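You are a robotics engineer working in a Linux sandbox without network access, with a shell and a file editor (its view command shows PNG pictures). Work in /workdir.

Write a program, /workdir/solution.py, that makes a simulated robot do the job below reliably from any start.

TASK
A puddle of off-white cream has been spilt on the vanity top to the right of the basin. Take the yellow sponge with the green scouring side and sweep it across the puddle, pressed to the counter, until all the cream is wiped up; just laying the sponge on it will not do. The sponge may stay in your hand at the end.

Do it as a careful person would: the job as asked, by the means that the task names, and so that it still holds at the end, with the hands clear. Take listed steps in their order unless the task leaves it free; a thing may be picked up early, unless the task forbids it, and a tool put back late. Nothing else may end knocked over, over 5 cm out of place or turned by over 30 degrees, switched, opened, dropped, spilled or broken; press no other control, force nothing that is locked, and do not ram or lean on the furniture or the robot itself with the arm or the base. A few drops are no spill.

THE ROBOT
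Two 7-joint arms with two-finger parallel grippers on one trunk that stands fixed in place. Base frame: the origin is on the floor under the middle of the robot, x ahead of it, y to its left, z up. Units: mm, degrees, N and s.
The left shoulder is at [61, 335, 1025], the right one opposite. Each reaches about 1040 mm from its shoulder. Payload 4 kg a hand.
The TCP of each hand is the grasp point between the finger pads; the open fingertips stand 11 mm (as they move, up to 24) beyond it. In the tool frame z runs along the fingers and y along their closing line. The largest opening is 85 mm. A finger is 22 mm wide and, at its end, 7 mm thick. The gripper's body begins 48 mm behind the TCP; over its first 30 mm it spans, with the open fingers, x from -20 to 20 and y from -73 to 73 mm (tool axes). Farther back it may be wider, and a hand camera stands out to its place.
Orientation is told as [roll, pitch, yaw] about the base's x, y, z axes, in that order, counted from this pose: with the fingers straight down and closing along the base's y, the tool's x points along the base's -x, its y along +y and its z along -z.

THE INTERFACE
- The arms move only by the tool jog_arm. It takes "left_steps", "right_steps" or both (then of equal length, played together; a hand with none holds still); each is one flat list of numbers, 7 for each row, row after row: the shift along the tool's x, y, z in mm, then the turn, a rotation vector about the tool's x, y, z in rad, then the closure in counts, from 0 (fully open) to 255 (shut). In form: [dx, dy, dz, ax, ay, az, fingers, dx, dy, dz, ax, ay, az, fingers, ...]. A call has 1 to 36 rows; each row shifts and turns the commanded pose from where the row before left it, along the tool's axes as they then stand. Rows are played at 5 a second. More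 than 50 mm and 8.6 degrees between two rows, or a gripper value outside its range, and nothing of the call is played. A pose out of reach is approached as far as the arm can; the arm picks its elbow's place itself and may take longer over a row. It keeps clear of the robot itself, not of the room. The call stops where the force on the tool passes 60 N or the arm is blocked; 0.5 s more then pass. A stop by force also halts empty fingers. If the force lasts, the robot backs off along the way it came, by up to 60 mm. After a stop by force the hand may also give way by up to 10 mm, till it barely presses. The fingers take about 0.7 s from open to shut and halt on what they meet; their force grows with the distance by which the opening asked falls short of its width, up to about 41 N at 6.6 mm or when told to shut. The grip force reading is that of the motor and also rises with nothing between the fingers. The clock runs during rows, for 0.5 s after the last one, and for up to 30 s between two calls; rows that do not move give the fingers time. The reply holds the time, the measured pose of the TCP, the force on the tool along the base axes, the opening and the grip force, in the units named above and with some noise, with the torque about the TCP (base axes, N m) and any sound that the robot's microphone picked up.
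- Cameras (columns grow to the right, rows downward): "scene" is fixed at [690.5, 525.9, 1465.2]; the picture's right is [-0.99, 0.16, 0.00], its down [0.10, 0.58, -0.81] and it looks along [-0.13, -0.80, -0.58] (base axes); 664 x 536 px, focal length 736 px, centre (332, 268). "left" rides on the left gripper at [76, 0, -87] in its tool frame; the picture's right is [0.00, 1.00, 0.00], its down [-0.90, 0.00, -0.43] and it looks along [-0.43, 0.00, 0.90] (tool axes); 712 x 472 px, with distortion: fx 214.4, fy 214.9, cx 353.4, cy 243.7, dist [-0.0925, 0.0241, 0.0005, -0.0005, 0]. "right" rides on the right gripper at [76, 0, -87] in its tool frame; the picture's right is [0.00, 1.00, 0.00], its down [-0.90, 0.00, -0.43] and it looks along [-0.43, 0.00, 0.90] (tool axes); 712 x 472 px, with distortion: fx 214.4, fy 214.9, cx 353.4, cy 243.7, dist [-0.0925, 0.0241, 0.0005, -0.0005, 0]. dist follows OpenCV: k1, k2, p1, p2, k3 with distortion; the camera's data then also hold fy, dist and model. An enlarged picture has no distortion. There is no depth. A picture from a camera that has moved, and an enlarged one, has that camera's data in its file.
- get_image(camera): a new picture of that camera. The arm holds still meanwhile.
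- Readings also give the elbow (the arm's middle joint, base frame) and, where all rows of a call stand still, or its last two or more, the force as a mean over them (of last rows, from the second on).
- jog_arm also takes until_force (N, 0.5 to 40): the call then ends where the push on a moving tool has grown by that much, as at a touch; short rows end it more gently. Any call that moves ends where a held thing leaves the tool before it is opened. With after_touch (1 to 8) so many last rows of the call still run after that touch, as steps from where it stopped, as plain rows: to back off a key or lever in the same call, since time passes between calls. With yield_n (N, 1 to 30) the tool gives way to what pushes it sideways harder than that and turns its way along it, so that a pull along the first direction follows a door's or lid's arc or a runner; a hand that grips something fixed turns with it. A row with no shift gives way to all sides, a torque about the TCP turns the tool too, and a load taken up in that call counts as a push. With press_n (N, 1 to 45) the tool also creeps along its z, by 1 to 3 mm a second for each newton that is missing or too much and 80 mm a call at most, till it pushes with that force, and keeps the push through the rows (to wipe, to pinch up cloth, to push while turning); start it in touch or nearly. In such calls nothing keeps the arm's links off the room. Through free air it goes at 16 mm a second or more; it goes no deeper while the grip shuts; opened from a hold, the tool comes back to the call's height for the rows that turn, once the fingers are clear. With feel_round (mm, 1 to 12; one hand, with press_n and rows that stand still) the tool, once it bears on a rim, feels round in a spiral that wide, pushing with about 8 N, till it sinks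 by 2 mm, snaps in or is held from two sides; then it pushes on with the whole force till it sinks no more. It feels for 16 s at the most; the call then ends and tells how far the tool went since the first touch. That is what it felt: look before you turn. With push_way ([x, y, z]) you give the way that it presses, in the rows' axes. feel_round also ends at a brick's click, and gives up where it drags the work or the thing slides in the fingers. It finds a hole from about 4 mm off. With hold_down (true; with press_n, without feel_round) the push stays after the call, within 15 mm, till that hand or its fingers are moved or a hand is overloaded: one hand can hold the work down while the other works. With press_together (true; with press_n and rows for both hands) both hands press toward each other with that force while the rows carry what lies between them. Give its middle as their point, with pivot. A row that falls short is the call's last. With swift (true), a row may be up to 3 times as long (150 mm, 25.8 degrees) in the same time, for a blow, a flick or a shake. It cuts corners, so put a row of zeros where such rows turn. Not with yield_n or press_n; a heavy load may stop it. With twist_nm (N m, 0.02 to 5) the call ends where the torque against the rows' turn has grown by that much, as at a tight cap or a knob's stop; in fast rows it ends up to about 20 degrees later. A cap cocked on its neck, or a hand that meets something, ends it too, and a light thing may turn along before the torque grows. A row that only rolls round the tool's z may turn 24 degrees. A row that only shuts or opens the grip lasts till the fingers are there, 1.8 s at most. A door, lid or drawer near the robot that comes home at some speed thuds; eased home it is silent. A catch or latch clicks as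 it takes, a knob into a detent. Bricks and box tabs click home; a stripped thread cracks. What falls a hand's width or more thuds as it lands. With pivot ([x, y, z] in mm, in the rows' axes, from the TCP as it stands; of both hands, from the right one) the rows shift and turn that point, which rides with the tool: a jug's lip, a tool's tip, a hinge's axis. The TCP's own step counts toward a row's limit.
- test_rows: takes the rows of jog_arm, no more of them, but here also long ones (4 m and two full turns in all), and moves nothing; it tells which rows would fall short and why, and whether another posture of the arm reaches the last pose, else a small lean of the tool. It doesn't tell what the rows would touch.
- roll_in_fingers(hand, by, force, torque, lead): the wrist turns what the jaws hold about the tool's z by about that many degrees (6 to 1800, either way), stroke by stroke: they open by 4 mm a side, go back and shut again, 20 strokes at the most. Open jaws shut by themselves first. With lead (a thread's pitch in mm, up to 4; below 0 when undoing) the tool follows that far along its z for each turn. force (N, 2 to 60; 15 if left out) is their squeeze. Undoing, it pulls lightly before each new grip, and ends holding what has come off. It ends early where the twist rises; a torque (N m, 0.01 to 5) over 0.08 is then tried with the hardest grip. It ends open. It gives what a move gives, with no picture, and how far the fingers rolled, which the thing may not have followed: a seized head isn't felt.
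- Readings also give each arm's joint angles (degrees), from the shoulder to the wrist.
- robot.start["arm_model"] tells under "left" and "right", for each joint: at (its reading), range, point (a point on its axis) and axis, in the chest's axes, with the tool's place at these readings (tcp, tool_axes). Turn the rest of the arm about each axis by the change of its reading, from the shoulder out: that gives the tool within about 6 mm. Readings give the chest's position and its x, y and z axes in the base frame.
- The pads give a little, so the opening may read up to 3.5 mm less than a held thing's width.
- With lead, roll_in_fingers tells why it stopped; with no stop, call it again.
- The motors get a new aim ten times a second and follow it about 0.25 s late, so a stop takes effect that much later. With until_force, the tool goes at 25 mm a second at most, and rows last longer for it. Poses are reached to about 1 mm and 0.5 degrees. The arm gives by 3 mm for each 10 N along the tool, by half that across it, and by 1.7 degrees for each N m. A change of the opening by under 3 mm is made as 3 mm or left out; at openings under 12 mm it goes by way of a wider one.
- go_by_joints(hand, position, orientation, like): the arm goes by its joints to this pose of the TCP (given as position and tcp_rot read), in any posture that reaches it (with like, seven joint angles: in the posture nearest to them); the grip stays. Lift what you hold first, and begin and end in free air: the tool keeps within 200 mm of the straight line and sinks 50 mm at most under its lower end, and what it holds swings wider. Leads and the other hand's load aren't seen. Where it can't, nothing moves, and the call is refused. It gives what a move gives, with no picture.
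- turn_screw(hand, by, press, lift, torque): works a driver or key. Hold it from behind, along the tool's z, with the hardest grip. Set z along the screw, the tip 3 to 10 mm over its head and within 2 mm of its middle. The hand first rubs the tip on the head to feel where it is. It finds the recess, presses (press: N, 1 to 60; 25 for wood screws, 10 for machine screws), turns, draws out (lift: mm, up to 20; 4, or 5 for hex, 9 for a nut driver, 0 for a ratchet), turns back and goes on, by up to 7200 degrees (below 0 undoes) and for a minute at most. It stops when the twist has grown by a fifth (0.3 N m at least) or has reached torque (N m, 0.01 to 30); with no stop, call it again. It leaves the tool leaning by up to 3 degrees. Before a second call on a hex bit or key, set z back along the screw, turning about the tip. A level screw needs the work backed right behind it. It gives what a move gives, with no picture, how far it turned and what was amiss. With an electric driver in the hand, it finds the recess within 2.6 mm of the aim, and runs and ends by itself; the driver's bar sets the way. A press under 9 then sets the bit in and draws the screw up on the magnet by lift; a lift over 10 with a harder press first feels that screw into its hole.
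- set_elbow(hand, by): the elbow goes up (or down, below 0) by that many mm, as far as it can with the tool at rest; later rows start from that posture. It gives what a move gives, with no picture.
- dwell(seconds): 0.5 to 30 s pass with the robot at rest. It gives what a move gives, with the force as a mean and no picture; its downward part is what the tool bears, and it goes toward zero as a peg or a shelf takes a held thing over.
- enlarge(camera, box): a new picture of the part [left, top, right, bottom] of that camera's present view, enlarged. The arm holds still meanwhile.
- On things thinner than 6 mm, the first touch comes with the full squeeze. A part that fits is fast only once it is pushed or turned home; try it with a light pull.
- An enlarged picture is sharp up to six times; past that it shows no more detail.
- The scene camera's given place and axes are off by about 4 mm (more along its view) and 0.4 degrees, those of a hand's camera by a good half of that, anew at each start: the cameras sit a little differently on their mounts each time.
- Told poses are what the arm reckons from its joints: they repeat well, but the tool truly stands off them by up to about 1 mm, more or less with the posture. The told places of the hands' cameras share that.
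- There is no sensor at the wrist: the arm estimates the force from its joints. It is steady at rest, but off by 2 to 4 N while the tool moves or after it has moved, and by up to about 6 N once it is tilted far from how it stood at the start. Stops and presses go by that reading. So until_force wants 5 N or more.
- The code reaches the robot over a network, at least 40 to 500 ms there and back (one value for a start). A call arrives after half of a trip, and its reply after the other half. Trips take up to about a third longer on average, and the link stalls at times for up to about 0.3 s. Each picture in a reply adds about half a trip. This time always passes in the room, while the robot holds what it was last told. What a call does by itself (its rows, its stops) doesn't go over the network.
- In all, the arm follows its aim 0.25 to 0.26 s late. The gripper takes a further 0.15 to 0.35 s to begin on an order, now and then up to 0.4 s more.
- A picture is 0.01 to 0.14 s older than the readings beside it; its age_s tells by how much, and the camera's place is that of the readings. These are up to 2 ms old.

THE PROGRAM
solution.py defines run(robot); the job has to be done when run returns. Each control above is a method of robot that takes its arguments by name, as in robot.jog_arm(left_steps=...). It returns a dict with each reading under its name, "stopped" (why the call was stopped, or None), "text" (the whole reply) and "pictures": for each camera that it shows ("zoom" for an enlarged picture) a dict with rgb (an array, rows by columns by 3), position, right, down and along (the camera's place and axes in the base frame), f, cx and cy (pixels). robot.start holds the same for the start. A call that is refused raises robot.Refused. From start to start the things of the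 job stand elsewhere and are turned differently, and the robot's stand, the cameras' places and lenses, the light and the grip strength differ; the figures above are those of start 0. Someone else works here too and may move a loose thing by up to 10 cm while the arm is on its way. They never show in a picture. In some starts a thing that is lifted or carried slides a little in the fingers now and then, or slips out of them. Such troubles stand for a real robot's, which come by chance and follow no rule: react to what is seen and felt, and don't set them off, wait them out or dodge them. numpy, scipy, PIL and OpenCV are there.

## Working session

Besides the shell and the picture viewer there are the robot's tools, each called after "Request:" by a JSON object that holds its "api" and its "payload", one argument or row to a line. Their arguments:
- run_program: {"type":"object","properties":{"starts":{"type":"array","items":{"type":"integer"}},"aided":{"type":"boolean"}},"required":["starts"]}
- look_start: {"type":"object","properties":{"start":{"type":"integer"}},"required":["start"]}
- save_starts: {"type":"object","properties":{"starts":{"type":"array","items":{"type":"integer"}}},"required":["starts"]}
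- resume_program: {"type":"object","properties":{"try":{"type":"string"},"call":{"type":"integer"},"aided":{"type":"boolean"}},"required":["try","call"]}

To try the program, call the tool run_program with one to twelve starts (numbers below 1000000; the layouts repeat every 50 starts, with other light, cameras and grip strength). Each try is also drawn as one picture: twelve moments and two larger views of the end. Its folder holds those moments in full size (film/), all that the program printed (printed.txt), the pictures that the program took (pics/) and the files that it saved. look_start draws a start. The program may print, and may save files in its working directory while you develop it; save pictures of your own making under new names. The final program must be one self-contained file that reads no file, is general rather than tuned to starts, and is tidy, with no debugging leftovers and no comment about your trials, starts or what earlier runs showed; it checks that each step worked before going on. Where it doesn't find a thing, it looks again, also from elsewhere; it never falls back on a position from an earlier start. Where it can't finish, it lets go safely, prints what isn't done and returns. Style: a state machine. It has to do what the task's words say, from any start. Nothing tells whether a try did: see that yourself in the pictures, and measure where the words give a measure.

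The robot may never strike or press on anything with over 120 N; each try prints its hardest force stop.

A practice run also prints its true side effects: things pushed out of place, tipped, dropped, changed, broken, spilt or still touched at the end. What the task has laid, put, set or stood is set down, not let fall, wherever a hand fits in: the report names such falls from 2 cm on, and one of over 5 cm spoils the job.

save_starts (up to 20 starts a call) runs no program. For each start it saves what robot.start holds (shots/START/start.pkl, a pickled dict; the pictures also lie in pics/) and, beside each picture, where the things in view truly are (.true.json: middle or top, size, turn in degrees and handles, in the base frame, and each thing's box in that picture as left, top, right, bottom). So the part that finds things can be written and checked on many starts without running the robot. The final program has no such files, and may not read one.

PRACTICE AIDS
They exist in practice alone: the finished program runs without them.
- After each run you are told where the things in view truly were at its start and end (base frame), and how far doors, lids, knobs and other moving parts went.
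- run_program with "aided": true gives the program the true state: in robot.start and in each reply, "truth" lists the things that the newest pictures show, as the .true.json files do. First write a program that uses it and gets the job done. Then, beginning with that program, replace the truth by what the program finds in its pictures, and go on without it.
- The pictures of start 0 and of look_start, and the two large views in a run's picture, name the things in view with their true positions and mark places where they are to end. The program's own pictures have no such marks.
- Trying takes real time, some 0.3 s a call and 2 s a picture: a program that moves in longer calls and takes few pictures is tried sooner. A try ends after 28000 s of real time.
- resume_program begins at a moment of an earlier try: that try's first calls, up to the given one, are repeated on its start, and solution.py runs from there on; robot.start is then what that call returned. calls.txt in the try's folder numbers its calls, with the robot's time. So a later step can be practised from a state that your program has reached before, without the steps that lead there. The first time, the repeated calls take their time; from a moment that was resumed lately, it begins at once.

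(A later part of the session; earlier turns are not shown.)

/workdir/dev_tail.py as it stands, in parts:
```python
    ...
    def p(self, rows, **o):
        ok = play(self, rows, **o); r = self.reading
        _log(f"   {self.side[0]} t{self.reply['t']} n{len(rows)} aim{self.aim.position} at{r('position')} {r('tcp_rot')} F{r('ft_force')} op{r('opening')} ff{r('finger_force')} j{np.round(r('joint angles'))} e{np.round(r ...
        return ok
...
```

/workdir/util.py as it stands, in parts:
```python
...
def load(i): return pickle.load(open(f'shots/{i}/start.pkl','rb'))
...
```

```bash
cd /workdir && cut -c1-330 runs/017_start37/dev.txt; head -1 runs/017_start37/text.txt; grep -v '^right' runs/017_start37/text.txt | tail -75 | head -45
```

```text
STATE make_room
   r t2.0 n7 aim[ 380.3 -335.4 1159.9] at[379.7, -335.9, 1160.4] [0.0, -0.1, -20.0] F[0.7, 2.0, -0.1] op85.1 ff0.1 j[-21.   2. -20.  84.   0.  94. 161.] e[  66. -338. 1445.]  
   l t8.0 n26 aim[ 514.5   56.8 1119.9] at[514.2, 56.3, 1119.7] [0.0, 40.0, 168.0] F[-0.4, 2.0, 2.3] op85.1 ff0.1 j[172.  -8. 126. 101.  39.  44. -52.] e[ 117.  323. 1442.]  
  -> None counter None grasp None cream None
STATE locate_sponge
  -> [712.1  12.3] 909.2 -0.5 counter 878.2 grasp None cream None
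STATE locate_cream
   l t10.5 n7 aim[ 662.5  154.4 1013.2] at[662.9, 154.2, 1012.7] [0.5, 40.1, 176.4] F[-1.6, -0.2, 3.1] op85.1 ff0.0 j[164. -31. 128.  99.  69.  39. -69.] e[ 268.  372. 1388.]  
  -> [712.1  12.3] 909.2 -0.5 counter 878.2 grasp None cream [744.5  94.9] [822.9 186.6]
STATE feel_counter
   l t13.3 n6 aim[796.4 222.3 948.9] at[796.0, 221.6, 949.8] [0.0, 45.1, 165.4] F[-0.6, 0.4, 2.6] op34.8 ff0.1 j[156. -50. 129.  86.  77.  26. -48.] e[ 355.  446. 1302.]  
   l t15.9 n6 aim[796.4 222.3 917.9] at[795.9, 222.2, 918.0] [0.0, 45.1, 165.4] F[-1.0, -0.4, 2.5] op34.8 ff0.1 j[158. -50. 135.  88.  83.  20. -56.] e[ 364.  434. 1297.]  
   l t18.8 n29 aim[796.2 222.3 904.2] at[796.2, 222.3, 904.2] [0.0, 45.5, 165.3] F[-1.5, 0.0, 2.8] op34.8 ff0.1 j[159. -51. 138.  89.  88.  18. -62.] e[ 368.  429. 1294.] stopped in row 12 (left hand): the force on the tool changed by as much as was asked; the commanded pose now lies on the row's line, as far along as the tool g
   l t20.3 n4 aim[796.4 222.3 948.9] at[797.0, 222.1, 949.3] [-0.1, 44.5, 165.8] F[-1.1, 0.1, 1.8] op34.8 ff0.0 j[156. -50. 128.  86.  76.  27. -48.] e[ 357.  445. 1300.]  
  -> [712.1  12.3] 909.2 -0.5 counter 880.5 grasp None cream [744.5  94.9] [822.9 186.6]
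STATE approach
   l t23.5 n10 aim[666.2  12.7 982.2] at[678.0, 28.9, 981.7] [0.3, 44.4, 178.7] F[-0.5, 0.2, 2.8] op84.7 ff0.1 j[175. -65.  92.  91. 109.  84. -87.] e[ 439.  349. 1208.]  ['left hand out of reach, approached as far as the arm can: row 10 (row 10: joint 1 at its end (1 is at the shoulder); short by 20.0 mm and 1.0 degrees)']
   l t25.3 n1 aim[666.2  12.7 982.2] at[678.0, 29.0, 981.8] [0.3, 44.4, 178.7] F[-0.6, 0.0, 3.0] op84.7 ff0.1 j[175. -65.  92.  91. 109.  84. -87.] e[ 438.  349. 1208.]  ['left hand out of reach, approached as far as the arm can: row 1 (row 1: joint 1 at its end (1 is at the shoulder); short by 20.0 mm and 1.0 degrees)']
   l t27.1 n1 aim[666.2  12.7 982.2] at[678.0, 29.0, 981.8] [0.3, 44.4, 178.7] F[-0.5, 0.2, 2.9] op84.7 ff0.0 j[175. -65.  92.  91. 109.  84. -87.] e[ 438.  349. 1208.]  ['left hand out of reach, approached as far as the arm can: row 1 (row 1: joint 1 at its end (1 is at the shoulder); short by 20.0 mm and 1.0 degrees)']
   l t29.7 n4 aim[678.   29.  981.8] at[678.0, 29.0, 981.8] [0.3, 44.4, 178.7] F[-0.6, 0.3, 2.8] op84.7 ff0.0 j[175. -65.  92.  91. 109.  84. -87.] e[ 438.  349. 1208.]  
   l t31.5 n6 aim[ 660.5   29.5 1044.7] at[660.3, 30.1, 1044.4] [0.3, 44.4, 178.7] F[-1.3, 1.1, 3.2] op84.7 ff0.0 j[175. -59.  88.  88. 103.  87. -83.] e[ 418.  349. 1246.]  
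{'at': [126.13, -28.67, 71.38, 79.71, 28.56, 107.82, 132.34], 'range': [[-175.0, 175.0], [-126.0, 126.0], [-175.0, 175.0], [2.0, 145.0], [-175.0, 175.0], [-117.0, 117.0], [-175.0, 175.0]], 'point': [[60.0, 330.0, -128.4], [64.3, 326.8, 0.0], [129.0, 404.6, 184.6], [183.8, 483.0, 372.1], [312.6, 333.4, 439.0], [380.4, 258.8, 471.6], [380.5, 258.5, 304.1]], 'axis': [[0.0, 0.0, -1.0], [0.8077, -0.5896, 0.0], [0.2829, 0.3875, 0.8774], [0.7481, 0.4833, -0.4547], [0.6411, -0.7032, 0.3074], [0.7389, 0.6738, 0.0003], [0.0012, -0.0009, -1.0]], 'slides': [False, False, False, False, False, False, False], 'tcp': [380.6, 258.4, 162.1], 'tool_axes': [[-1.0, -0.0004, -0.0012], [-0.0004, 1.0, -0.0009], [0.0012, -0.0009, -1.0]]}

[666.2  12.7 982.2] [  0.   45.  179.5] 
 t: 23.5
left_position: [678.0, 28.9, 981.7]
left_tcp_rot: [0.3, 44.4, 178.7]
left_ft_force: [-0.5, 0.2, 2.8]
left_torque: [-0.19, 0.55, -0.11]
left_opening: 84.7
left_finger_force: 0.1
left_joint angles: [175.4, -65.1, 91.8, 90.7, 109.4, 84.1, -87.0]
left_elbow: [438.9, 348.8, 1207.9]
left hand out of reach, approached as far as the arm can: row 10 (row 10: joint 1 at its end (1 is at the shoulder); short by 20.0 mm and 1.0 degrees)
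left joints allow a turn about the tool's z of: [260.0, -90.0]
chest position: [0.1, 0.0, 1024.9]
chest axes: [[1.0, 0.0, 0.0], [0.0, 1.0, 0.0], [0.0, 0.0, 1.0]] 

[666.2  12.7 982.2] [  0.   45.  179.5] 
 t: 25.3
left_position: [678.0, 29.0, 981.8]
left_tcp_rot: [0.3, 44.4, 178.7]
left_ft_force: [-0.6, 0.0, 3.0]
left_torque: [-0.18, 0.56, -0.09]
left_opening: 84.7
left_finger_force: 0.1
left_joint angles: [175.3, -65.0, 91.8, 90.7, 109.3, 84.1, -87.0]
left_elbow: [438.0, 348.8, 1208.0]
left hand out of reach, approached as far as the arm can: row 1 (row 1: joint 1 at its end (1 is at the shoulder); short by 20.0 mm and 1.0 degrees)
left joints allow a turn about the tool's z of: [260.0, -90.0]
chest position: [0.1, 0.0, 1024.9]
chest axes: [[1.0, 0.0, 0.0], [0.0, 1.0, 0.0], [0.0, 0.0, 1.0]] 

[666.2  12.7 982.2] [  0.   45.  179.5] 
 t: 27.1
left_position: [678.0, 29.0, 981.8]
left_tcp_rot: [0.3, 44.4, 178.7]
left_ft_force: [-0.5, 0.2, 2.9]
left_torque: [-0.2, 0.55, -0.12]
left_opening: 84.7
left_finger_force: 0.0
left_joint angles: [175.3, -65.0, 91.8, 90.7, 109.3, 84.1, -87.0]
left_elbow: [438.0, 348.8, 1208.0]
left hand out of reach, approached as far as the arm can: row 1 (row 1: joint 1 at its end (1 is at the shoulder); short by 20.0 mm and 1.0 degrees)
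left joints allow a turn about the tool's z of: [260.0, -90.0]
chest position: [0.1, 0.0, 1024.9]
chest axes: [[1.0, 0.0, 0.0], [0.0, 1.0, 0.0], [0.0, 0.0, 1.0]] 
```

```bash
cd /workdir && python3 - <<'E'
from util import *
np.set_printoptions(precision=0,suppress=True,linewidth=200)
for i in range(35):
    s=load(i);print(i,np.array(s['left_joint angles']),np.array(s['left_position']),np.array(s['right_joint angles']),np.array(s['right_position']))
E
for d in runs/0{09,10,11,13,14}_start*; do echo "$d $(grep -m1 '^   l' $d/dev.txt | sed 's/.* j\[/j[/' | cut -c1-70) R $(grep -m1 '^   r' $d/dev.txt | sed 's/.* j\[/j[/' | cut -c1-120)"; done
```

```text
0 [ 11.  19. -27.  74.   9.  89. 144.] [ 445.  118. 1106.] [-32.  18. -70.  85.  17.  88. 143.] [ 408. -211. 1109.]
1 [ -4.  17. -40.  78.  11.  89. 145.] [ 431.  160. 1116.] [-31.  18. -69.  84.  17.  89. 143.] [ 410. -209. 1112.]
2 [-20.  23. -65.  84.  21.  86. 136.] [ 428.  170. 1088.] [-14.  14. -46.  85.  10.  85. 148.] [ 418. -192. 1098.]
3 [  4.  11. -22.  79.   4.  91. 155.] [ 419.  190. 1133.] [  1.  21. -40.  81.  14.  82. 139.] [ 442. -126. 1068.]
4 [-21.  20. -61.  84.  17.  87. 140.] [ 422.  181. 1098.] [ -2.  15. -35.  78.   8.  90. 148.] [ 428. -168. 1122.]
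5 [  1.  18. -36.  78.  11.  87. 144.] [ 438.  143. 1100.] [ 11.   5. -24.  81.   2.  95. 145.] [ 347. -144. 1161.]
6 [-22.  22. -67.  80.  20.  91. 137.] [ 424.  177. 1114.] [-37.  21. -78.  85.  20.  91. 140.] [ 405. -218. 1116.]
7 [ 34.   3.   2.  78.  -0.  99. 149.] [ 342.  158. 1185.] [ 18.   4. -16.  80.   1.  96. 146.] [ 346. -146. 1166.]
8 [ -5.   6. -24.  82.   2.  93. 162.] [ 395.  235. 1151.] [  2.  17. -34.  80.  10.  86. 145.] [ 435. -148. 1095.]
9 [-16.  13. -45.  87.   9.  84. 151.] [ 413.  202. 1094.] [ 38.  10.  -0.  75.   0.  94. 142.] [ 366.  -88. 1153.]
10 [ -3.   6. -22.  90.   2.  84. 161.] [ 398.  231. 1099.] [ 16.  19. -20.  72.   6.  90. 145.] [ 446. -111. 1115.]
11 [ 29.   4.  -3.  75.   0. 101. 148.] [ 346.  148. 1194.] [ -0.  15. -34.  72.   8.  95. 148.] [ 429. -166. 1151.]
12 [  3.   1.  -7.  82.   0.  97. 169.] [ 372.  272. 1173.] [ 42.  15.  -0.  75.   0.  90. 138.] [ 374.  -42. 1119.]
13 [ 29.   4.  -4.  76.   0. 100. 147.] [ 347.  146. 1190.] [-27.  18. -64.  86.  16.  86. 143.] [ 414. -202. 1097.]
14 [ -7.  10. -33.  81.   6.  91. 155.] [ 412.  205. 1134.] [ 12.  18. -24.  69.   7.  94. 146.] [ 442. -126. 1137.]
15 [ -9.  18. -46.  82.  12.  86. 144.] [ 429.  164. 1094.] [ 34.   6.  -0.  74.   0. 100. 146.] [ 353. -132. 1186.]
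16 [ 32.   4.  -1.  75.   0. 101. 147.] [ 347.  146. 1193.] [ 33.   4.   0.  78.   0.  98. 147.] [ 348. -142. 1176.]
17 [ 33.   6.  -2.  80.   0.  94. 145.] [ 355.  126. 1154.] [-40.  22. -84.  84.  22.  93. 138.] [ 401. -225. 1128.]
18 [-32.  15. -66.  80.  14.  94. 148.] [ 405.  219. 1148.] [  6.  19. -32.  77.  10.  87. 144.] [ 441. -131. 1101.]
19 [ -3.   9. -26.  86.   4.  86. 157.] [ 408.  211. 1109.] [-32.  21. -73.  85.  20.  89. 140.] [ 411. -206. 1108.]
20 [ 31.   2.   1.  77.   0. 101. 150.] [ 338.  165. 1195.] [ 36.   7.   1.  72.  -0. 100. 145.] [ 356. -120. 1190.]
21 [ 25.   2.  -6.  78.   0. 100. 149.] [ 339.  164. 1188.] [ 12.   5. -22.  81.   2.  94. 146.] [ 346. -146. 1159.]
22 [ 25.   2.  -6.  80.   0.  98. 149.] [ 339.  164. 1178.] [  8.  19. -30.  72.  10.  91. 143.] [ 443. -124. 1121.]
23 [-19.   8. -41.  87.   5.  87. 159.] [ 396.  233. 1118.] [  5.  19. -33.  73.  10.  91. 144.] [ 440. -133. 1120.]
24 [ -2.   5. -20.  82.   2.  92. 162.] [ 395.  236. 1148.] [-15.  16. -51.  79.  13.  90. 145.] [ 422. -181. 1123.]
25 [ 30.   7.  -5.  72.   1. 101. 145.] [ 355.  124. 1194.] [-12.  16. -48.  81.  12.  88. 145.] [ 425. -177. 1111.]
26 [131. -34.  75.  93.  33.  96. 125.] [ 393.  239. 1102.] [  2.  17. -34.  76.   9.  90. 146.] [ 435. -149. 1117.]
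27 [ -9.  14. -40.  81.   9.  88. 150.] [ 420.  186. 1116.] [  8.  17. -27.  72.   8.  93. 146.] [ 438. -140. 1135.]
28 [-16.   8. -39.  78.   5.  96. 158.] [ 398.  230. 1164.] [  2.  17. -34.  75.   9.  91. 146.] [ 434. -151. 1125.]
29 [ 29.   5.  -4.  74.   0. 101. 147.] [ 348.  142. 1195.] [-39.  20. -80.  82.  20.  94. 141.] [ 402. -223. 1139.]
30 [ 32.   6.  -3.  75.   0.  98. 145.] [ 355.  126. 1180.] [133. -19.  92.  77.  19. 102. 143.] [ 400. -228. 1181.]
31 [ 32.   6.  -3.  74.   0.  99. 145.] [ 354.  127. 1184.] [-47.  23. -88.  90.  23.  89. 138.] [ 392. -240. 1103.]
32 [-20.  19. -59.  82.  16.  88. 141.] [ 423.  179. 1107.] [ 32.   4.  -1.  79.   0.  97. 147.] [ 348. -144. 1172.]
33 [ 29.   4.  -5.  79.   0.  96. 147.] [ 348.  142. 1169.] [-15.  14. -46.  85.  10.  85. 148.] [ 417. -193. 1099.]
34 [ 30.   6.  -5.  76.   1.  97. 145.] [ 354.  125. 1173.] [-31.  19. -69.  86.  18.  88. 142.] [ 410. -207. 1104.]
runs/009_start20 j[ 60.   5.  22. 101.  24.  40. -41.] e[  85.  298. 1444.]   R j[ 15.   1.  16.  85.  -0.  95. 162.] e[  71. -333. 1445.]  
runs/009_start22 j[ 54.   5.  15. 101.  25.  40. -42.] e[  87.  302. 1444.]   R j[-18.   1. -17.  84.   0.  94. 161.] e[  66. -338. 1445.]  
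runs/010_start1 j[ 40.   5.  -1. 101.  28.  41. -45.] e[  92.  310. 1444.]   R j[-63.   4. -66.  84.   4.  94. 157.] e[  64. -359. 1445.]  
runs/010_start10 j[ 42.   5.   1. 101.  28.  42. -45.] e[  91.  309. 1444.]   R j[ -8.   1.  -6.  85.   0.  94. 161.] e[  68. -336. 1445.]  
runs/010_start11 j[ 60.   5.  22. 101.  24.  40. -42.] e[  85.  298. 1444.]   R j[-22.   1. -21.  84.   0.  94. 161.] e[  64. -338. 1446.]  
runs/010_start16 j[ 65.   5.  27. 101.  23.  40. -40.] e[  83.  296. 1444.]   R j[ 14.   1.  16.  85.  -0.  94. 162.] e[  68. -334. 1446.]  
runs/010_start17 j[ 64.   5.  26. 101.  23.  40. -40.] e[  83.  297. 1444.]   R j[-72.  17. -94.  84.  17.  97. 140.] e[  84. -447. 1429.]  
runs/010_start18 j[ 23.   6. -21. 101.  32.  43. -49.] e[ 100.  320. 1444.]   R j[-19.   1. -18.  84.   1.  94. 161.] e[  65. -338. 1445.]  
runs/010_start3 j[ 50.   5.  10. 101.  26.  41. -43.] e[  88.  305. 1444.]   R j[-28.   2. -27.  84.   0.  94. 161.] e[  65. -339. 1445.]  
runs/010_start4 j[ 28.   5. -14. 101.  31.  42. -47.] e[  96.  317. 1444.]   R j[-23.   2. -22.  84.   0.  94. 161.] e[  66. -339. 1445.]  
runs/010_start5 j[ 44.   5.   3. 101.  28.  41. -45.] e[  90.  308. 1444.]   R j[ -8.   1.  -7.  84.   0.  94. 161.] e[  68. -337. 1445.]  
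runs/010_start6 j[ 26.   6. -17. 101.  31.  42. -47.] e[  98.  318. 1444.]   R j[-73.  12. -86.  84.  12.  96. 148.] e[  72. -407. 1438.]  
runs/010_start8 j[ 44.   5.   3. 101.  28.  41. -45.] e[  91.  308. 1444.]   R j[-22.   2. -21.  84.   0.  94. 161.] e[  66. -339. 1445.]  
runs/010_start9 j[ 35.   5.  -7. 101.  30.  42. -46.] e[  94.  313. 1444.]   R j[ 14.   1.  16.  85.  -0.  94. 162.] e[  70. -333. 1445.]  
runs/011_start100079 j[ 67.   5.  30. 102.  23.  39. -40.] e[  82.  295. 1444.]   R j[-35.   2. -34.  84.   1.  94. 161.] e[  64. -340. 1445.]  
runs/011_start1021 j[ 50.   5.  10. 101.  26.  41. -43.] e[  90.  304. 1444.]   R j[  4.   1.   5.  85.  -0.  94. 161.] e[  68. -335. 1445.]  
runs/011_start119 j[ 34.   5.  -8. 101.  29.  42. -46.] e[  95.  314. 1444.]   R j[-20.   1. -19.  84.   0.  94. 161.] e[  65. -338. 1445.]  
runs/011_start127 j[ 74.   6.  37. 101.  21.  39. -38.] e[  79.  289. 1443.]   R j[-25.   1. -25.  84.   1.  94. 160.] e[  64. -339. 1445.]  
runs/011_start283 j[ 29.   5. -13. 101.  31.  42. -48.] e[  96.  316. 1444.]   R j[ 14.   1.  15.  85.  -1.  94. 162.] e[  70. -333. 1445.]  
runs/011_start376 j[ 48.   5.   9. 101.  26.  41. -43.] e[  89.  306. 1444.]   R j[ 14.   1.  16.  85.  -0.  94. 162.] e[  70. -333. 1445.]  
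runs/011_start4428 j[ 49.   5.   9. 101.  26.  41. -43.] e[  88.  306. 1444.]   R j[ 14.   1.  16.  85.  -0.  94. 162.] e[  69. -333. 1445.]  
runs/011_start523 j[ 26.   6. -17. 101.  32.  42. -48.] e[  99.  318. 1444.]   R j[ 12.   1.  13.  85.  -0.  94. 162.] e[  69. -334. 1445.]  
runs/011_start55534 j[ 26.   6. -16. 100.  31.  42. -47.] e[  98.  318. 1444.]   R j[-64.   5. -69.  84.   5.  94. 156.] e[  65. -362. 1444.]  
runs/011_start7024 j[ 60.   5.  22. 101.  24.  40. -42.] e[  85.  298. 1444.]   R j[ 14.   1.  16.  85.  -1.  94. 162.] e[  70. -333. 1445.]  
runs/011_start712 j[ 93.   8.  60. 102.  13.  38. -31.] e[  65.  268. 1441.]   R j[ 14.   1.  16.  85.  -1.  94. 162.] e[  70. -333. 1445.]  
runs/011_start90025 j[ 54.   5.  15. 101.  25.  40. -42.] e[  87.  302. 1444.]   R j[-22.   2. -21.  84.   1.  94. 161.] e[  66. -339. 1445.]  
runs/013_start13 j[ 57.   5.  18. 101.  24.  40. -41.] e[  86.  300. 1444.]   R j[-55.   3. -57.  84.   2.  94. 159.] e[  64. -350. 1445.]  
runs/013_start14 j[ 40.   5.  -1. 101.  28.  42. -44.] e[  92.  310. 1444.]   R j[-12.   2. -11.  84.   0.  94. 161.] e[  68. -337. 1445.]  
runs/013_start15 j[ 34.   5.  -8. 101.  30.  41. -46.] e[  94.  314. 1444.]   R j[ 14.   1.  15.  85.  -0.  94. 162.] e[  70. -333. 1445.]  
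runs/014_start14 j[ 40.   5.  -1. 101.  28.  42. -44.] e[  92.  310. 1444.]   R j[-12.   2. -11.  84.   0.  94. 161.] e[  68. -337. 1445.]  
runs/014_start63 j[ 62.   5.  24. 101.  24.  40. -41.] e[  84.  297. 1444.]   R j[-39.   2. -39.  84.   1.  94. 160.] e[  64. -342. 1445.]  
runs/014_start64 j[ 44.   5.   3. 101.  28.  41. -44.] e[  91.  308. 1444.]   R j[-22.   1. -21.  84.   0.  94. 161.] e[  65. -338. 1445.]  
runs/014_start65 j[ 39.   5.  -2. 101.  29.  41. -46.] e[  92.  311. 1444.]   R j[ 14.   1.  15.  85.  -0.  94. 161.] e[  68. -334. 1446.]  
runs/014_start80 j[ 38.   5.  -3. 101.  29.  41. -46.] e[  92.  311. 1444.]   R j[ 18.   1.  19.  85.  -0.  94. 162.] e[  69. -333. 1446.]  
runs/014_start81 j[ 36.   5.  -5. 101.  30.  41. -46.] e[  94.  312. 1444.]   R j[  8.   1.  10.  85.  -1.  94. 162.] e[  69. -334. 1445.]  
```

Request:
{"api": "save_starts", "payload": {
  "starts": [35,36,37,38,39,40,41,42,43,44,45,46,87,137,187,237,64,114,164,214]
}}

```text
shots/35: start.pkl, pics/000_scene.true.json, pics/000_right.true.json, pics/000_left.true.json
shots/36: start.pkl, pics/000_scene.true.json, pics/000_right.true.json, pics/000_left.true.json
shots/37: start.pkl, pics/000_scene.true.json, pics/000_right.true.json, pics/000_left.true.json
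shots/38: start.pkl, pics/000_scene.true.json, pics/000_right.true.json, pics/000_left.true.json
shots/39: start.pkl, pics/000_scene.true.json, pics/000_right.true.json, pics/000_left.true.json
shots/40: start.pkl, pics/000_scene.true.json, pics/000_right.true.json, pics/000_left.true.json
shots/41: start.pkl, pics/000_scene.true.json, pics/000_right.true.json, pics/000_left.true.json
shots/42: start.pkl, pics/000_scene.true.json, pics/000_right.true.json, pics/000_left.true.json
shots/43: start.pkl, pics/000_scene.true.json, pics/000_right.true.json, pics/000_left.true.json
shots/44: start.pkl, pics/000_scene.true.json, pics/000_right.true.json, pics/000_left.true.json
shots/45: start.pkl, pics/000_scene.true.json, pics/000_right.true.json, pics/000_left.true.json
shots/46: start.pkl, pics/000_scene.true.json, pics/000_right.true.json, pics/000_left.true.json
shots/87: start.pkl, pics/000_scene.true.json, pics/000_right.true.json, pics/000_left.true.json
shots/137: start.pkl, pics/000_scene.true.json, pics/000_right.true.json, pics/000_left.true.json
shots/187: start.pkl, pics/000_scene.true.json, pics/000_right.true.json, pics/000_left.true.json
shots/237: start.pkl, pics/000_scene.true.json, pics/000_right.true.json, pics/000_left.true.json
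shots/64: start.pkl, pics/000_scene.true.json, pics/000_right.true.json, pics/000_left.true.json
shots/114: start.pkl, pics/000_scene.true.json, pics/000_right.true.json, pics/000_left.true.json
shots/164: start.pkl, pics/000_scene.true.json, pics/000_right.true.json, pics/000_left.true.json
shots/214: start.pkl, pics/000_scene.true.json, pics/000_right.true.json, pics/000_left.true.json
```

```bash
cd /workdir && python3 - <<'E'
from util import *
np.set_printoptions(precision=0,suppress=True,linewidth=200)
for i in [35, 36, 37, 38, 39, 40, 41, 42, 43, 44, 45, 46, 87, 137, 187, 237, 64, 114, 164, 214]:
    s=load(i);print(i,np.array(s['left_joint angles']),np.array(s['left_position']),np.array(s['right_joint angles']),np.array(s['right_position']))
E
```

```text
35 [ -4.  16. -39.  76.  10.  91. 146.] [ 430.  164. 1130.] [-26.  14. -59.  79.  12.  93. 148.] [ 410. -209. 1143.]
36 [-19.  15. -54.  74.  12.  97. 148.] [ 415.  199. 1161.] [ -19.    5.   27.   79.   -2.   96. -135.] [ 319. -565. 1169.]
37 [126. -29.  71.  80.  29. 108. 132.] [ 381.  258. 1187.] [  3.  18. -33.  76.  10.  89. 145.] [ 437. -142. 1113.]
38 [ -1.   6. -20.  82.   2.  92. 162.] [ 398.  231. 1145.] [ 26.   4.  -7.  80.   0.  96. 147.] [ 346. -148. 1168.]
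39 [ 19.   1. -12.  81.   0.  98. 150.] [ 336.  169. 1179.] [-28.  19. -68.  82.  18.  90. 141.] [ 414. -199. 1117.]
40 [ 33.   1.   3.  78.   0. 101. 150.] [ 335.  171. 1194.] [ -2.  15. -35.  77.   8.  91. 148.] [ 427. -171. 1128.]
41 [-39.  13. -69.  83.  12.  92. 151.] [ 394.  235. 1141.] [ -5.  14. -37.  74.   8.  95. 150.] [ 423. -181. 1152.]
42 [-17.  15. -50.  79.  11.  92. 148.] [ 417.  193. 1135.] [-29.  17. -65.  86.  16.  86. 144.] [ 411. -206. 1100.]
43 [  1.   5. -17.  78.   2.  97. 163.] [ 394.  237. 1174.] [ 31.   8.  -6.  72.   1. 100. 144.] [ 358. -116. 1187.]
44 [ 28.  -3.   2.  82.   0. 101. 154.] [ 316.  204. 1197.] [ 32.   6.  -3.  74.   0. 100. 146.] [ 353. -132. 1191.]
45 [ -9.  17. -45.  82.  12.  86. 144.] [ 428.  166. 1098.] [ 35.   8.  -1.  77.   0.  95. 143.] [ 361. -107. 1158.]
46 [-29.  14. -63.  74.  13.  99. 149.] [ 403.  221. 1178.] [ 31.   9.  -6.  74.   1.  97. 143.] [ 360. -108. 1171.]
87 [-27.  16. -63.  78.  14.  94. 146.] [ 411.  205. 1147.] [ 31.   5.  -2.  75.   0. 100. 147.] [ 348. -142. 1191.]
137 [ 32.   3.   0.  78.   0.  99. 149.] [ 342.  156. 1184.] [  3.  17. -34.  73.  10.  93. 145.] [ 436. -146. 1134.]
187 [-21.  16. -56.  77.  13.  94. 146.] [ 415.  197. 1146.] [ 36.   8.  -0.  77.   0.  95. 144.] [ 358. -114. 1161.]
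237 [-50.  23. -94.  84.  24.  97. 139.] [ 385.  252. 1143.] [ 15.  20. -23.  69.   8.  92. 143.] [ 447. -106. 1124.]
64 [  4.  10. -22.  75.   4.  95. 156.] [ 416.  195. 1158.] [  3.  19. -34.  77.  10.  87. 144.] [ 439. -136. 1102.]
114 [  2.   5. -14.  86.   1.  89. 163.] [ 394.  237. 1128.] [ 16.  22. -23.  77.   8.  83. 142.] [ 450.  -95. 1068.]
164 [-31.  15. -64.  82.  13.  91. 148.] [ 407.  216. 1134.] [ 13.  20. -25.  73.   8.  88. 143.] [ 447. -109. 1103.]
214 [ 22.   2.  -8.  80.   0.  98. 150.] [ 336.  168. 1182.] [ 39.  13.  -0.  69.   0.  99. 140.] [ 369.  -73. 1174.]
```

Request:
{"api": "save_starts", "payload": {
  "starts": [300,301,302,303,304,305,306,307,308,309,310,311,312,313,314,315,316,317,318,319]
}}

```text
shots/300: start.pkl, pics/000_scene.true.json, pics/000_right.true.json, pics/000_left.true.json
shots/301: start.pkl, pics/000_scene.true.json, pics/000_right.true.json, pics/000_left.true.json
shots/302: start.pkl, pics/000_scene.true.json, pics/000_right.true.json, pics/000_left.true.json
shots/303: start.pkl, pics/000_scene.true.json, pics/000_right.true.json, pics/000_left.true.json
shots/304: start.pkl, pics/000_scene.true.json, pics/000_right.true.json, pics/000_left.true.json
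shots/305: start.pkl, pics/000_scene.true.json, pics/000_right.true.json, pics/000_left.true.json
shots/306: start.pkl, pics/000_scene.true.json, pics/000_right.true.json, pics/000_left.true.json
shots/307: start.pkl, pics/000_scene.true.json, pics/000_right.true.json, pics/000_left.true.json
shots/308: start.pkl, pics/000_scene.true.json, pics/000_right.true.json, pics/000_left.true.json
shots/309: start.pkl, pics/000_scene.true.json, pics/000_right.true.json, pics/000_left.true.json
shots/310: start.pkl, pics/000_scene.true.json, pics/000_right.true.json, pics/000_left.true.json
shots/311: start.pkl, pics/000_scene.true.json, pics/000_right.true.json, pics/000_left.true.json
shots/312: start.pkl, pics/000_scene.true.json, pics/000_right.true.json, pics/000_left.true.json
shots/313: start.pkl, pics/000_scene.true.json, pics/000_right.true.json, pics/000_left.true.json
shots/314: start.pkl, pics/000_scene.true.json, pics/000_right.true.json, pics/000_left.true.json
shots/315: start.pkl, pics/000_scene.true.json, pics/000_right.true.json, pics/000_left.true.json
shots/316: start.pkl, pics/000_scene.true.json, pics/000_right.true.json, pics/000_left.true.json
shots/317: start.pkl, pics/000_scene.true.json, pics/000_right.true.json, pics/000_left.true.json
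shots/318: start.pkl, pics/000_scene.true.json, pics/000_right.true.json, pics/000_left.true.json
shots/319: start.pkl, pics/000_scene.true.json, pics/000_right.true.json, pics/000_left.true.json
```

Request:
{"api": "save_starts", "payload": {
  "starts": [320,321,322,323,324,325,326,327,328,329,330,331,332,333,334,335,336,337,338,339]
}}

```text
shots/320: start.pkl, pics/000_scene.true.json, pics/000_right.true.json, pics/000_left.true.json
shots/321: start.pkl, pics/000_scene.true.json, pics/000_right.true.json, pics/000_left.true.json
shots/322: start.pkl, pics/000_scene.true.json, pics/000_right.true.json, pics/000_left.true.json
shots/323: start.pkl, pics/000_scene.true.json, pics/000_right.true.json, pics/000_left.true.json
shots/324: start.pkl, pics/000_scene.true.json, pics/000_right.true.json, pics/000_left.true.json
shots/325: start.pkl, pics/000_scene.true.json, pics/000_right.true.json, pics/000_left.true.json
shots/326: start.pkl, pics/000_scene.true.json, pics/000_right.true.json, pics/000_left.true.json
shots/327: start.pkl, pics/000_scene.true.json, pics/000_right.true.json, pics/000_left.true.json
shots/328: start.pkl, pics/000_scene.true.json, pics/000_right.true.json, pics/000_left.true.json
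shots/329: start.pkl, pics/000_scene.true.json, pics/000_right.true.json, pics/000_left.true.json
shots/330: start.pkl, pics/000_scene.true.json, pics/000_right.true.json, pics/000_left.true.json
shots/331: start.pkl, pics/000_scene.true.json, pics/000_right.true.json, pics/000_left.true.json
shots/332: start.pkl, pics/000_scene.true.json, pics/000_right.true.json, pics/000_left.true.json
shots/333: start.pkl, pics/000_scene.true.json, pics/000_right.true.json, pics/000_left.true.json
shots/334: start.pkl, pics/000_scene.true.json, pics/000_right.true.json, pics/000_left.true.json
shots/335: start.pkl, pics/000_scene.true.json, pics/000_right.true.json, pics/000_left.true.json
shots/336: start.pkl, pics/000_scene.true.json, pics/000_right.true.json, pics/000_left.true.json
shots/337: start.pkl, pics/000_scene.true.json, pics/000_right.true.json, pics/000_left.true.json
shots/338: start.pkl, pics/000_scene.true.json, pics/000_right.true.json, pics/000_left.true.json
shots/339: start.pkl, pics/000_scene.true.json, pics/000_right.true.json, pics/000_left.true.json
```

Request:
{"api": "save_starts", "payload": {
  "starts": [340,341,342,343,344,345,346,350,351,352,353,354,355,356,357,358,359,360,361,362]
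}}

```text
shots/340: start.pkl, pics/000_scene.true.json, pics/000_right.true.json, pics/000_left.true.json
shots/341: start.pkl, pics/000_scene.true.json, pics/000_right.true.json, pics/000_left.true.json
shots/342: start.pkl, pics/000_scene.true.json, pics/000_right.true.json, pics/000_left.true.json
shots/343: start.pkl, pics/000_scene.true.json, pics/000_right.true.json, pics/000_left.true.json
shots/344: start.pkl, pics/000_scene.true.json, pics/000_right.true.json, pics/000_left.true.json
shots/345: start.pkl, pics/000_scene.true.json, pics/000_right.true.json, pics/000_left.true.json
shots/346: start.pkl, pics/000_scene.true.json, pics/000_right.true.json, pics/000_left.true.json
shots/350: start.pkl, pics/000_scene.true.json, pics/000_right.true.json, pics/000_left.true.json
shots/351: start.pkl, pics/000_scene.true.json, pics/000_right.true.json, pics/000_left.true.json
shots/352: start.pkl, pics/000_scene.true.json, pics/000_right.true.json, pics/000_left.true.json
shots/353: start.pkl, pics/000_scene.true.json, pics/000_right.true.json, pics/000_left.true.json
shots/354: start.pkl, pics/000_scene.true.json, pics/000_right.true.json, pics/000_left.true.json
shots/355: start.pkl, pics/000_scene.true.json, pics/000_right.true.json, pics/000_left.true.json
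shots/356: start.pkl, pics/000_scene.true.json, pics/000_right.true.json, pics/000_left.true.json
shots/357: start.pkl, pics/000_scene.true.json, pics/000_right.true.json, pics/000_left.true.json
shots/358: start.pkl, pics/000_scene.true.json, pics/000_right.true.json, pics/000_left.true.json
shots/359: start.pkl, pics/000_scene.true.json, pics/000_right.true.json, pics/000_left.true.json
shots/360: start.pkl, pics/000_scene.true.json, pics/000_right.true.json, pics/000_left.true.json
shots/361: start.pkl, pics/000_scene.true.json, pics/000_right.true.json, pics/000_left.true.json
shots/362: start.pkl, pics/000_scene.true.json, pics/000_right.true.json, pics/000_left.true.json
```

Request:
{"api": "save_starts", "payload": {
  "starts": [363,364,365,366,367,368,369,370,371,372,373,374,375,376,377,378,379,380,381,382]
}}

```text
shots/363: start.pkl, pics/000_scene.true.json, pics/000_right.true.json, pics/000_left.true.json
shots/364: start.pkl, pics/000_scene.true.json, pics/000_right.true.json, pics/000_left.true.json
shots/365: start.pkl, pics/000_scene.true.json, pics/000_right.true.json, pics/000_left.true.json
shots/366: start.pkl, pics/000_scene.true.json, pics/000_right.true.json, pics/000_left.true.json
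shots/367: start.pkl, pics/000_scene.true.json, pics/000_right.true.json, pics/000_left.true.json
shots/368: start.pkl, pics/000_scene.true.json, pics/000_right.true.json, pics/000_left.true.json
shots/369: start.pkl, pics/000_scene.true.json, pics/000_right.true.json, pics/000_left.true.json
shots/370: start.pkl, pics/000_scene.true.json, pics/000_right.true.json, pics/000_left.true.json
shots/371: start.pkl, pics/000_scene.true.json, pics/000_right.true.json, pics/000_left.true.json
shots/372: start.pkl, pics/000_scene.true.json, pics/000_right.true.json, pics/000_left.true.json
shots/373: start.pkl, pics/000_scene.true.json, pics/000_right.true.json, pics/000_left.true.json
shots/374: start.pkl, pics/000_scene.true.json, pics/000_right.true.json, pics/000_left.true.json
shots/375: start.pkl, pics/000_scene.true.json, pics/000_right.true.json, pics/000_left.true.json
shots/376: start.pkl, pics/000_scene.true.json, pics/000_right.true.json, pics/000_left.true.json
shots/377: start.pkl, pics/000_scene.true.json, pics/000_right.true.json, pics/000_left.true.json
shots/378: start.pkl, pics/000_scene.true.json, pics/000_right.true.json, pics/000_left.true.json
shots/379: start.pkl, pics/000_scene.true.json, pics/000_right.true.json, pics/000_left.true.json
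shots/380: start.pkl, pics/000_scene.true.json, pics/000_right.true.json, pics/000_left.true.json
shots/381: start.pkl, pics/000_scene.true.json, pics/000_right.true.json, pics/000_left.true.json
shots/382: start.pkl, pics/000_scene.true.json, pics/000_right.true.json, pics/000_left.true.json
```

Request:
{"api": "save_starts", "payload": {
  "starts": [383,384,385,386,387,388,389,390,391,392,393,394,395,396,400,401,402,403,404,712]
}}

```text
shots/383: start.pkl, pics/000_scene.true.json, pics/000_right.true.json, pics/000_left.true.json
shots/384: start.pkl, pics/000_scene.true.json, pics/000_right.true.json, pics/000_left.true.json
shots/385: start.pkl, pics/000_scene.true.json, pics/000_right.true.json, pics/000_left.true.json
shots/386: start.pkl, pics/000_scene.true.json, pics/000_right.true.json, pics/000_left.true.json
shots/387: start.pkl, pics/000_scene.true.json, pics/000_right.true.json, pics/000_left.true.json
shots/388: start.pkl, pics/000_scene.true.json, pics/000_right.true.json, pics/000_left.true.json
shots/389: start.pkl, pics/000_scene.true.json, pics/000_right.true.json, pics/000_left.true.json
shots/390: start.pkl, pics/000_scene.true.json, pics/000_right.true.json, pics/000_left.true.json
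shots/391: start.pkl, pics/000_scene.true.json, pics/000_right.true.json, pics/000_left.true.json
shots/392: start.pkl, pics/000_scene.true.json, pics/000_right.true.json, pics/000_left.true.json
shots/393: start.pkl, pics/000_scene.true.json, pics/000_right.true.json, pics/000_left.true.json
shots/394: start.pkl, pics/000_scene.true.json, pics/000_right.true.json, pics/000_left.true.json
shots/395: start.pkl, pics/000_scene.true.json, pics/000_right.true.json, pics/000_left.true.json
shots/396: start.pkl, pics/000_scene.true.json, pics/000_right.true.json, pics/000_left.true.json
shots/400: start.pkl, pics/000_scene.true.json, pics/000_right.true.json, pics/000_left.true.json
shots/401: start.pkl, pics/000_scene.true.json, pics/000_right.true.json, pics/000_left.true.json
shots/402: start.pkl, pics/000_scene.true.json, pics/000_right.true.json, pics/000_left.true.json
shots/403: start.pkl, pics/000_scene.true.json, pics/000_right.true.json, pics/000_left.true.json
shots/404: start.pkl, pics/000_scene.true.json, pics/000_right.true.json, pics/000_left.true.json
shots/712: start.pkl, pics/000_scene.true.json, pics/000_right.true.json, pics/000_left.true.json
```

Request:
{"api": "save_starts", "payload": {
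  "starts": [405,406,407,408,409,410,411,412,413,414,415,416,417,418,419,420,421,422,423,424]
}}

```text
shots/405: start.pkl, pics/000_scene.true.json, pics/000_right.true.json, pics/000_left.true.json
shots/406: start.pkl, pics/000_scene.true.json, pics/000_right.true.json, pics/000_left.true.json
shots/407: start.pkl, pics/000_scene.true.json, pics/000_right.true.json, pics/000_left.true.json
shots/408: start.pkl, pics/000_scene.true.json, pics/000_right.true.json, pics/000_left.true.json
shots/409: start.pkl, pics/000_scene.true.json, pics/000_right.true.json, pics/000_left.true.json
shots/410: start.pkl, pics/000_scene.true.json, pics/000_right.true.json, pics/000_left.true.json
shots/411: start.pkl, pics/000_scene.true.json, pics/000_right.true.json, pics/000_left.true.json
shots/412: start.pkl, pics/000_scene.true.json, pics/000_right.true.json, pics/000_left.true.json
shots/413: start.pkl, pics/000_scene.true.json, pics/000_right.true.json, pics/000_left.true.json
shots/414: start.pkl, pics/000_scene.true.json, pics/000_right.true.json, pics/000_left.true.json
shots/415: start.pkl, pics/000_scene.true.json, pics/000_right.true.json, pics/000_left.true.json
shots/416: start.pkl, pics/000_scene.true.json, pics/000_right.true.json, pics/000_left.true.json
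shots/417: start.pkl, pics/000_scene.true.json, pics/000_right.true.json, pics/000_left.true.json
shots/418: start.pkl, pics/000_scene.true.json, pics/000_right.true.json, pics/000_left.true.json
shots/419: start.pkl, pics/000_scene.true.json, pics/000_right.true.json, pics/000_left.true.json
shots/420: start.pkl, pics/000_scene.true.json, pics/000_right.true.json, pics/000_left.true.json
shots/421: start.pkl, pics/000_scene.true.json, pics/000_right.true.json, pics/000_left.true.json
shots/422: start.pkl, pics/000_scene.true.json, pics/000_right.true.json, pics/000_left.true.json
shots/423: start.pkl, pics/000_scene.true.json, pics/000_right.true.json, pics/000_left.true.json
shots/424: start.pkl, pics/000_scene.true.json, pics/000_right.true.json, pics/000_left.true.json
```

Request:
{"api": "save_starts", "payload": {
  "starts": [425,426,427,428,429,430,431,432,433,434,435,436,437,438,439,440,441,442,443,444]
}}

```text
shots/425: start.pkl, pics/000_scene.true.json, pics/000_right.true.json, pics/000_left.true.json
shots/426: start.pkl, pics/000_scene.true.json, pics/000_right.true.json, pics/000_left.true.json
shots/427: start.pkl, pics/000_scene.true.json, pics/000_right.true.json, pics/000_left.true.json
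shots/428: start.pkl, pics/000_scene.true.json, pics/000_right.true.json, pics/000_left.true.json
shots/429: start.pkl, pics/000_scene.true.json, pics/000_right.true.json, pics/000_left.true.json
shots/430: start.pkl, pics/000_scene.true.json, pics/000_right.true.json, pics/000_left.true.json
shots/431: start.pkl, pics/000_scene.true.json, pics/000_right.true.json, pics/000_left.true.json
shots/432: start.pkl, pics/000_scene.true.json, pics/000_right.true.json, pics/000_left.true.json
shots/433: start.pkl, pics/000_scene.true.json, pics/000_right.true.json, pics/000_left.true.json
shots/434: start.pkl, pics/000_scene.true.json, pics/000_right.true.json, pics/000_left.true.json
shots/435: start.pkl, pics/000_scene.true.json, pics/000_right.true.json, pics/000_left.true.json
shots/436: start.pkl, pics/000_scene.true.json, pics/000_right.true.json, pics/000_left.true.json
shots/437: start.pkl, pics/000_scene.true.json, pics/000_right.true.json, pics/000_left.true.json
shots/438: start.pkl, pics/000_scene.true.json, pics/000_right.true.json, pics/000_left.true.json
shots/439: start.pkl, pics/000_scene.true.json, pics/000_right.true.json, pics/000_left.true.json
shots/440: start.pkl, pics/000_scene.true.json, pics/000_right.true.json, pics/000_left.true.json
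shots/441: start.pkl, pics/000_scene.true.json, pics/000_right.true.json, pics/000_left.true.json
shots/442: start.pkl, pics/000_scene.true.json, pics/000_right.true.json, pics/000_left.true.json
shots/443: start.pkl, pics/000_scene.true.json, pics/000_right.true.json, pics/000_left.true.json
shots/444: start.pkl, pics/000_scene.true.json, pics/000_right.true.json, pics/000_left.true.json
```

```bash
cd /workdir && cat > post.py <<'E'
from util import *
np.set_printoptions(precision=0,suppress=True,linewidth=200)
ids=sorted(int(d) for d in os.listdir('shots'));print(len(ids))
P=[]
for i in ids:
    s=load(i)
    for side in ('left','right'):
        j=np.array(s[side+'_joint angles']);p=np.array(s[side+'_position']);P.append([*p[:1],abs(p[1]),p[2]])
        if abs(j[0])>55 or j[1]<-5 or abs(j[4])>30 or j[5]<60 or j[6]<110 or not 60<abs(p[1])<290 or np.abs(s[side+'_tcp_rot']).max()>2: print(i,side,j,p,s[side+'_tcp_rot'])
print(np.min(P,0),np.max(P,0))
E
python3 post.py
```

```text
195
12 right [ 42.  15.  -0.  75.   0.  90. 138.] [ 374.  -42. 1119.] [0.0, 0.0, 0.0]
26 left [131. -34.  75.  93.  33.  96. 125.] [ 393.  239. 1102.] [0.0, -0.1, 0.1]
30 right [133. -19.  92.  77.  19. 102. 143.] [ 400. -228. 1181.] [0.0, 0.0, -0.1]
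36 right [ -19.    5.   27.   79.   -2.   96. -135.] [ 319. -565. 1169.] [0.0, 0.0, 0.0]
37 left [126. -29.  71.  80.  29. 108. 132.] [ 381.  258. 1187.] [0.0, -0.1, 0.0]
302 left [130. -33.  72.  85.  32. 103. 127.] [ 390.  245. 1149.] [-0.1, 0.1, -0.1]
309 left [-38.  33. -95.  88.  33.  95. 125.] [ 404.  219. 1099.] [0.0, 0.0, 0.0]
312 left [ -71.   26. -113.   86.   24.  103.  142.] [ 341.  309. 1171.] [-0.1, 0.0, 0.0]
312 right [ 44.  18.  -1.  76.   0.  86. 135.] [ 376.  -19. 1096.] [0.1, -0.1, 0.0]
323 left [-39.  33. -76.  76.  32.  94. 148.] [ 491.  306. 1098.] [0.0, -0.1, 0.0]
328 left [128. -26.  82.  91.  26.  93. 134.] [ 396.  235. 1115.] [0.0, -0.1, 0.0]
362 left [104. -26.  76.  81.  26. 104. 157.] [ 392.  376. 1176.] [0.0, -0.1, 0.0]
362 right [ 39.  14.  -2.  70.   0.  96. 139.] [ 372.  -60. 1159.] [0.0, -0.1, 0.0]
381 right [133. -19.  92.  78.  20. 100. 143.] [ 400. -227. 1175.] [0.0, -0.1, -0.1]
404 right [135. -20.  91.  77.  21. 102. 141.] [ 402. -224. 1180.] [0.0, -0.1, -0.1]
411 left [-35.  31. -75.  80.  30.  92. 143.] [ 474.  264. 1091.] [0.2, 0.0, 0.0]
412 left [127. -40.  76.  84.  40. 103. 135.] [ 442.  317. 1119.] [0.0, 0.0, 0.1]
412 right [ 37.  17.  -8.  83.   2.  81. 135.] [ 375.  -38. 1068.] [0.0, 0.0, 0.0]
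414 left [130. -37.  83.  86.  37.  97. 137.] [ 453.  301. 1099.] [0.0, -0.1, 0.1]
424 left [-40.  36. -86.  81.  36.  95. 138.] [ 466.  281. 1092.] [0.1, -0.2, 0.1]
426 left [125. -30.  72.  88.  29. 100. 131.] [ 383.  255. 1143.] [-0.1, -0.1, 0.0]
712 left [ 57.  -8.  45.  85.   6. 100. 168.] [ 339.  311. 1190.] [-0.1, -0.1, -0.1]
[ 316.   19. 1068.] [ 491.  565. 1198.]
```

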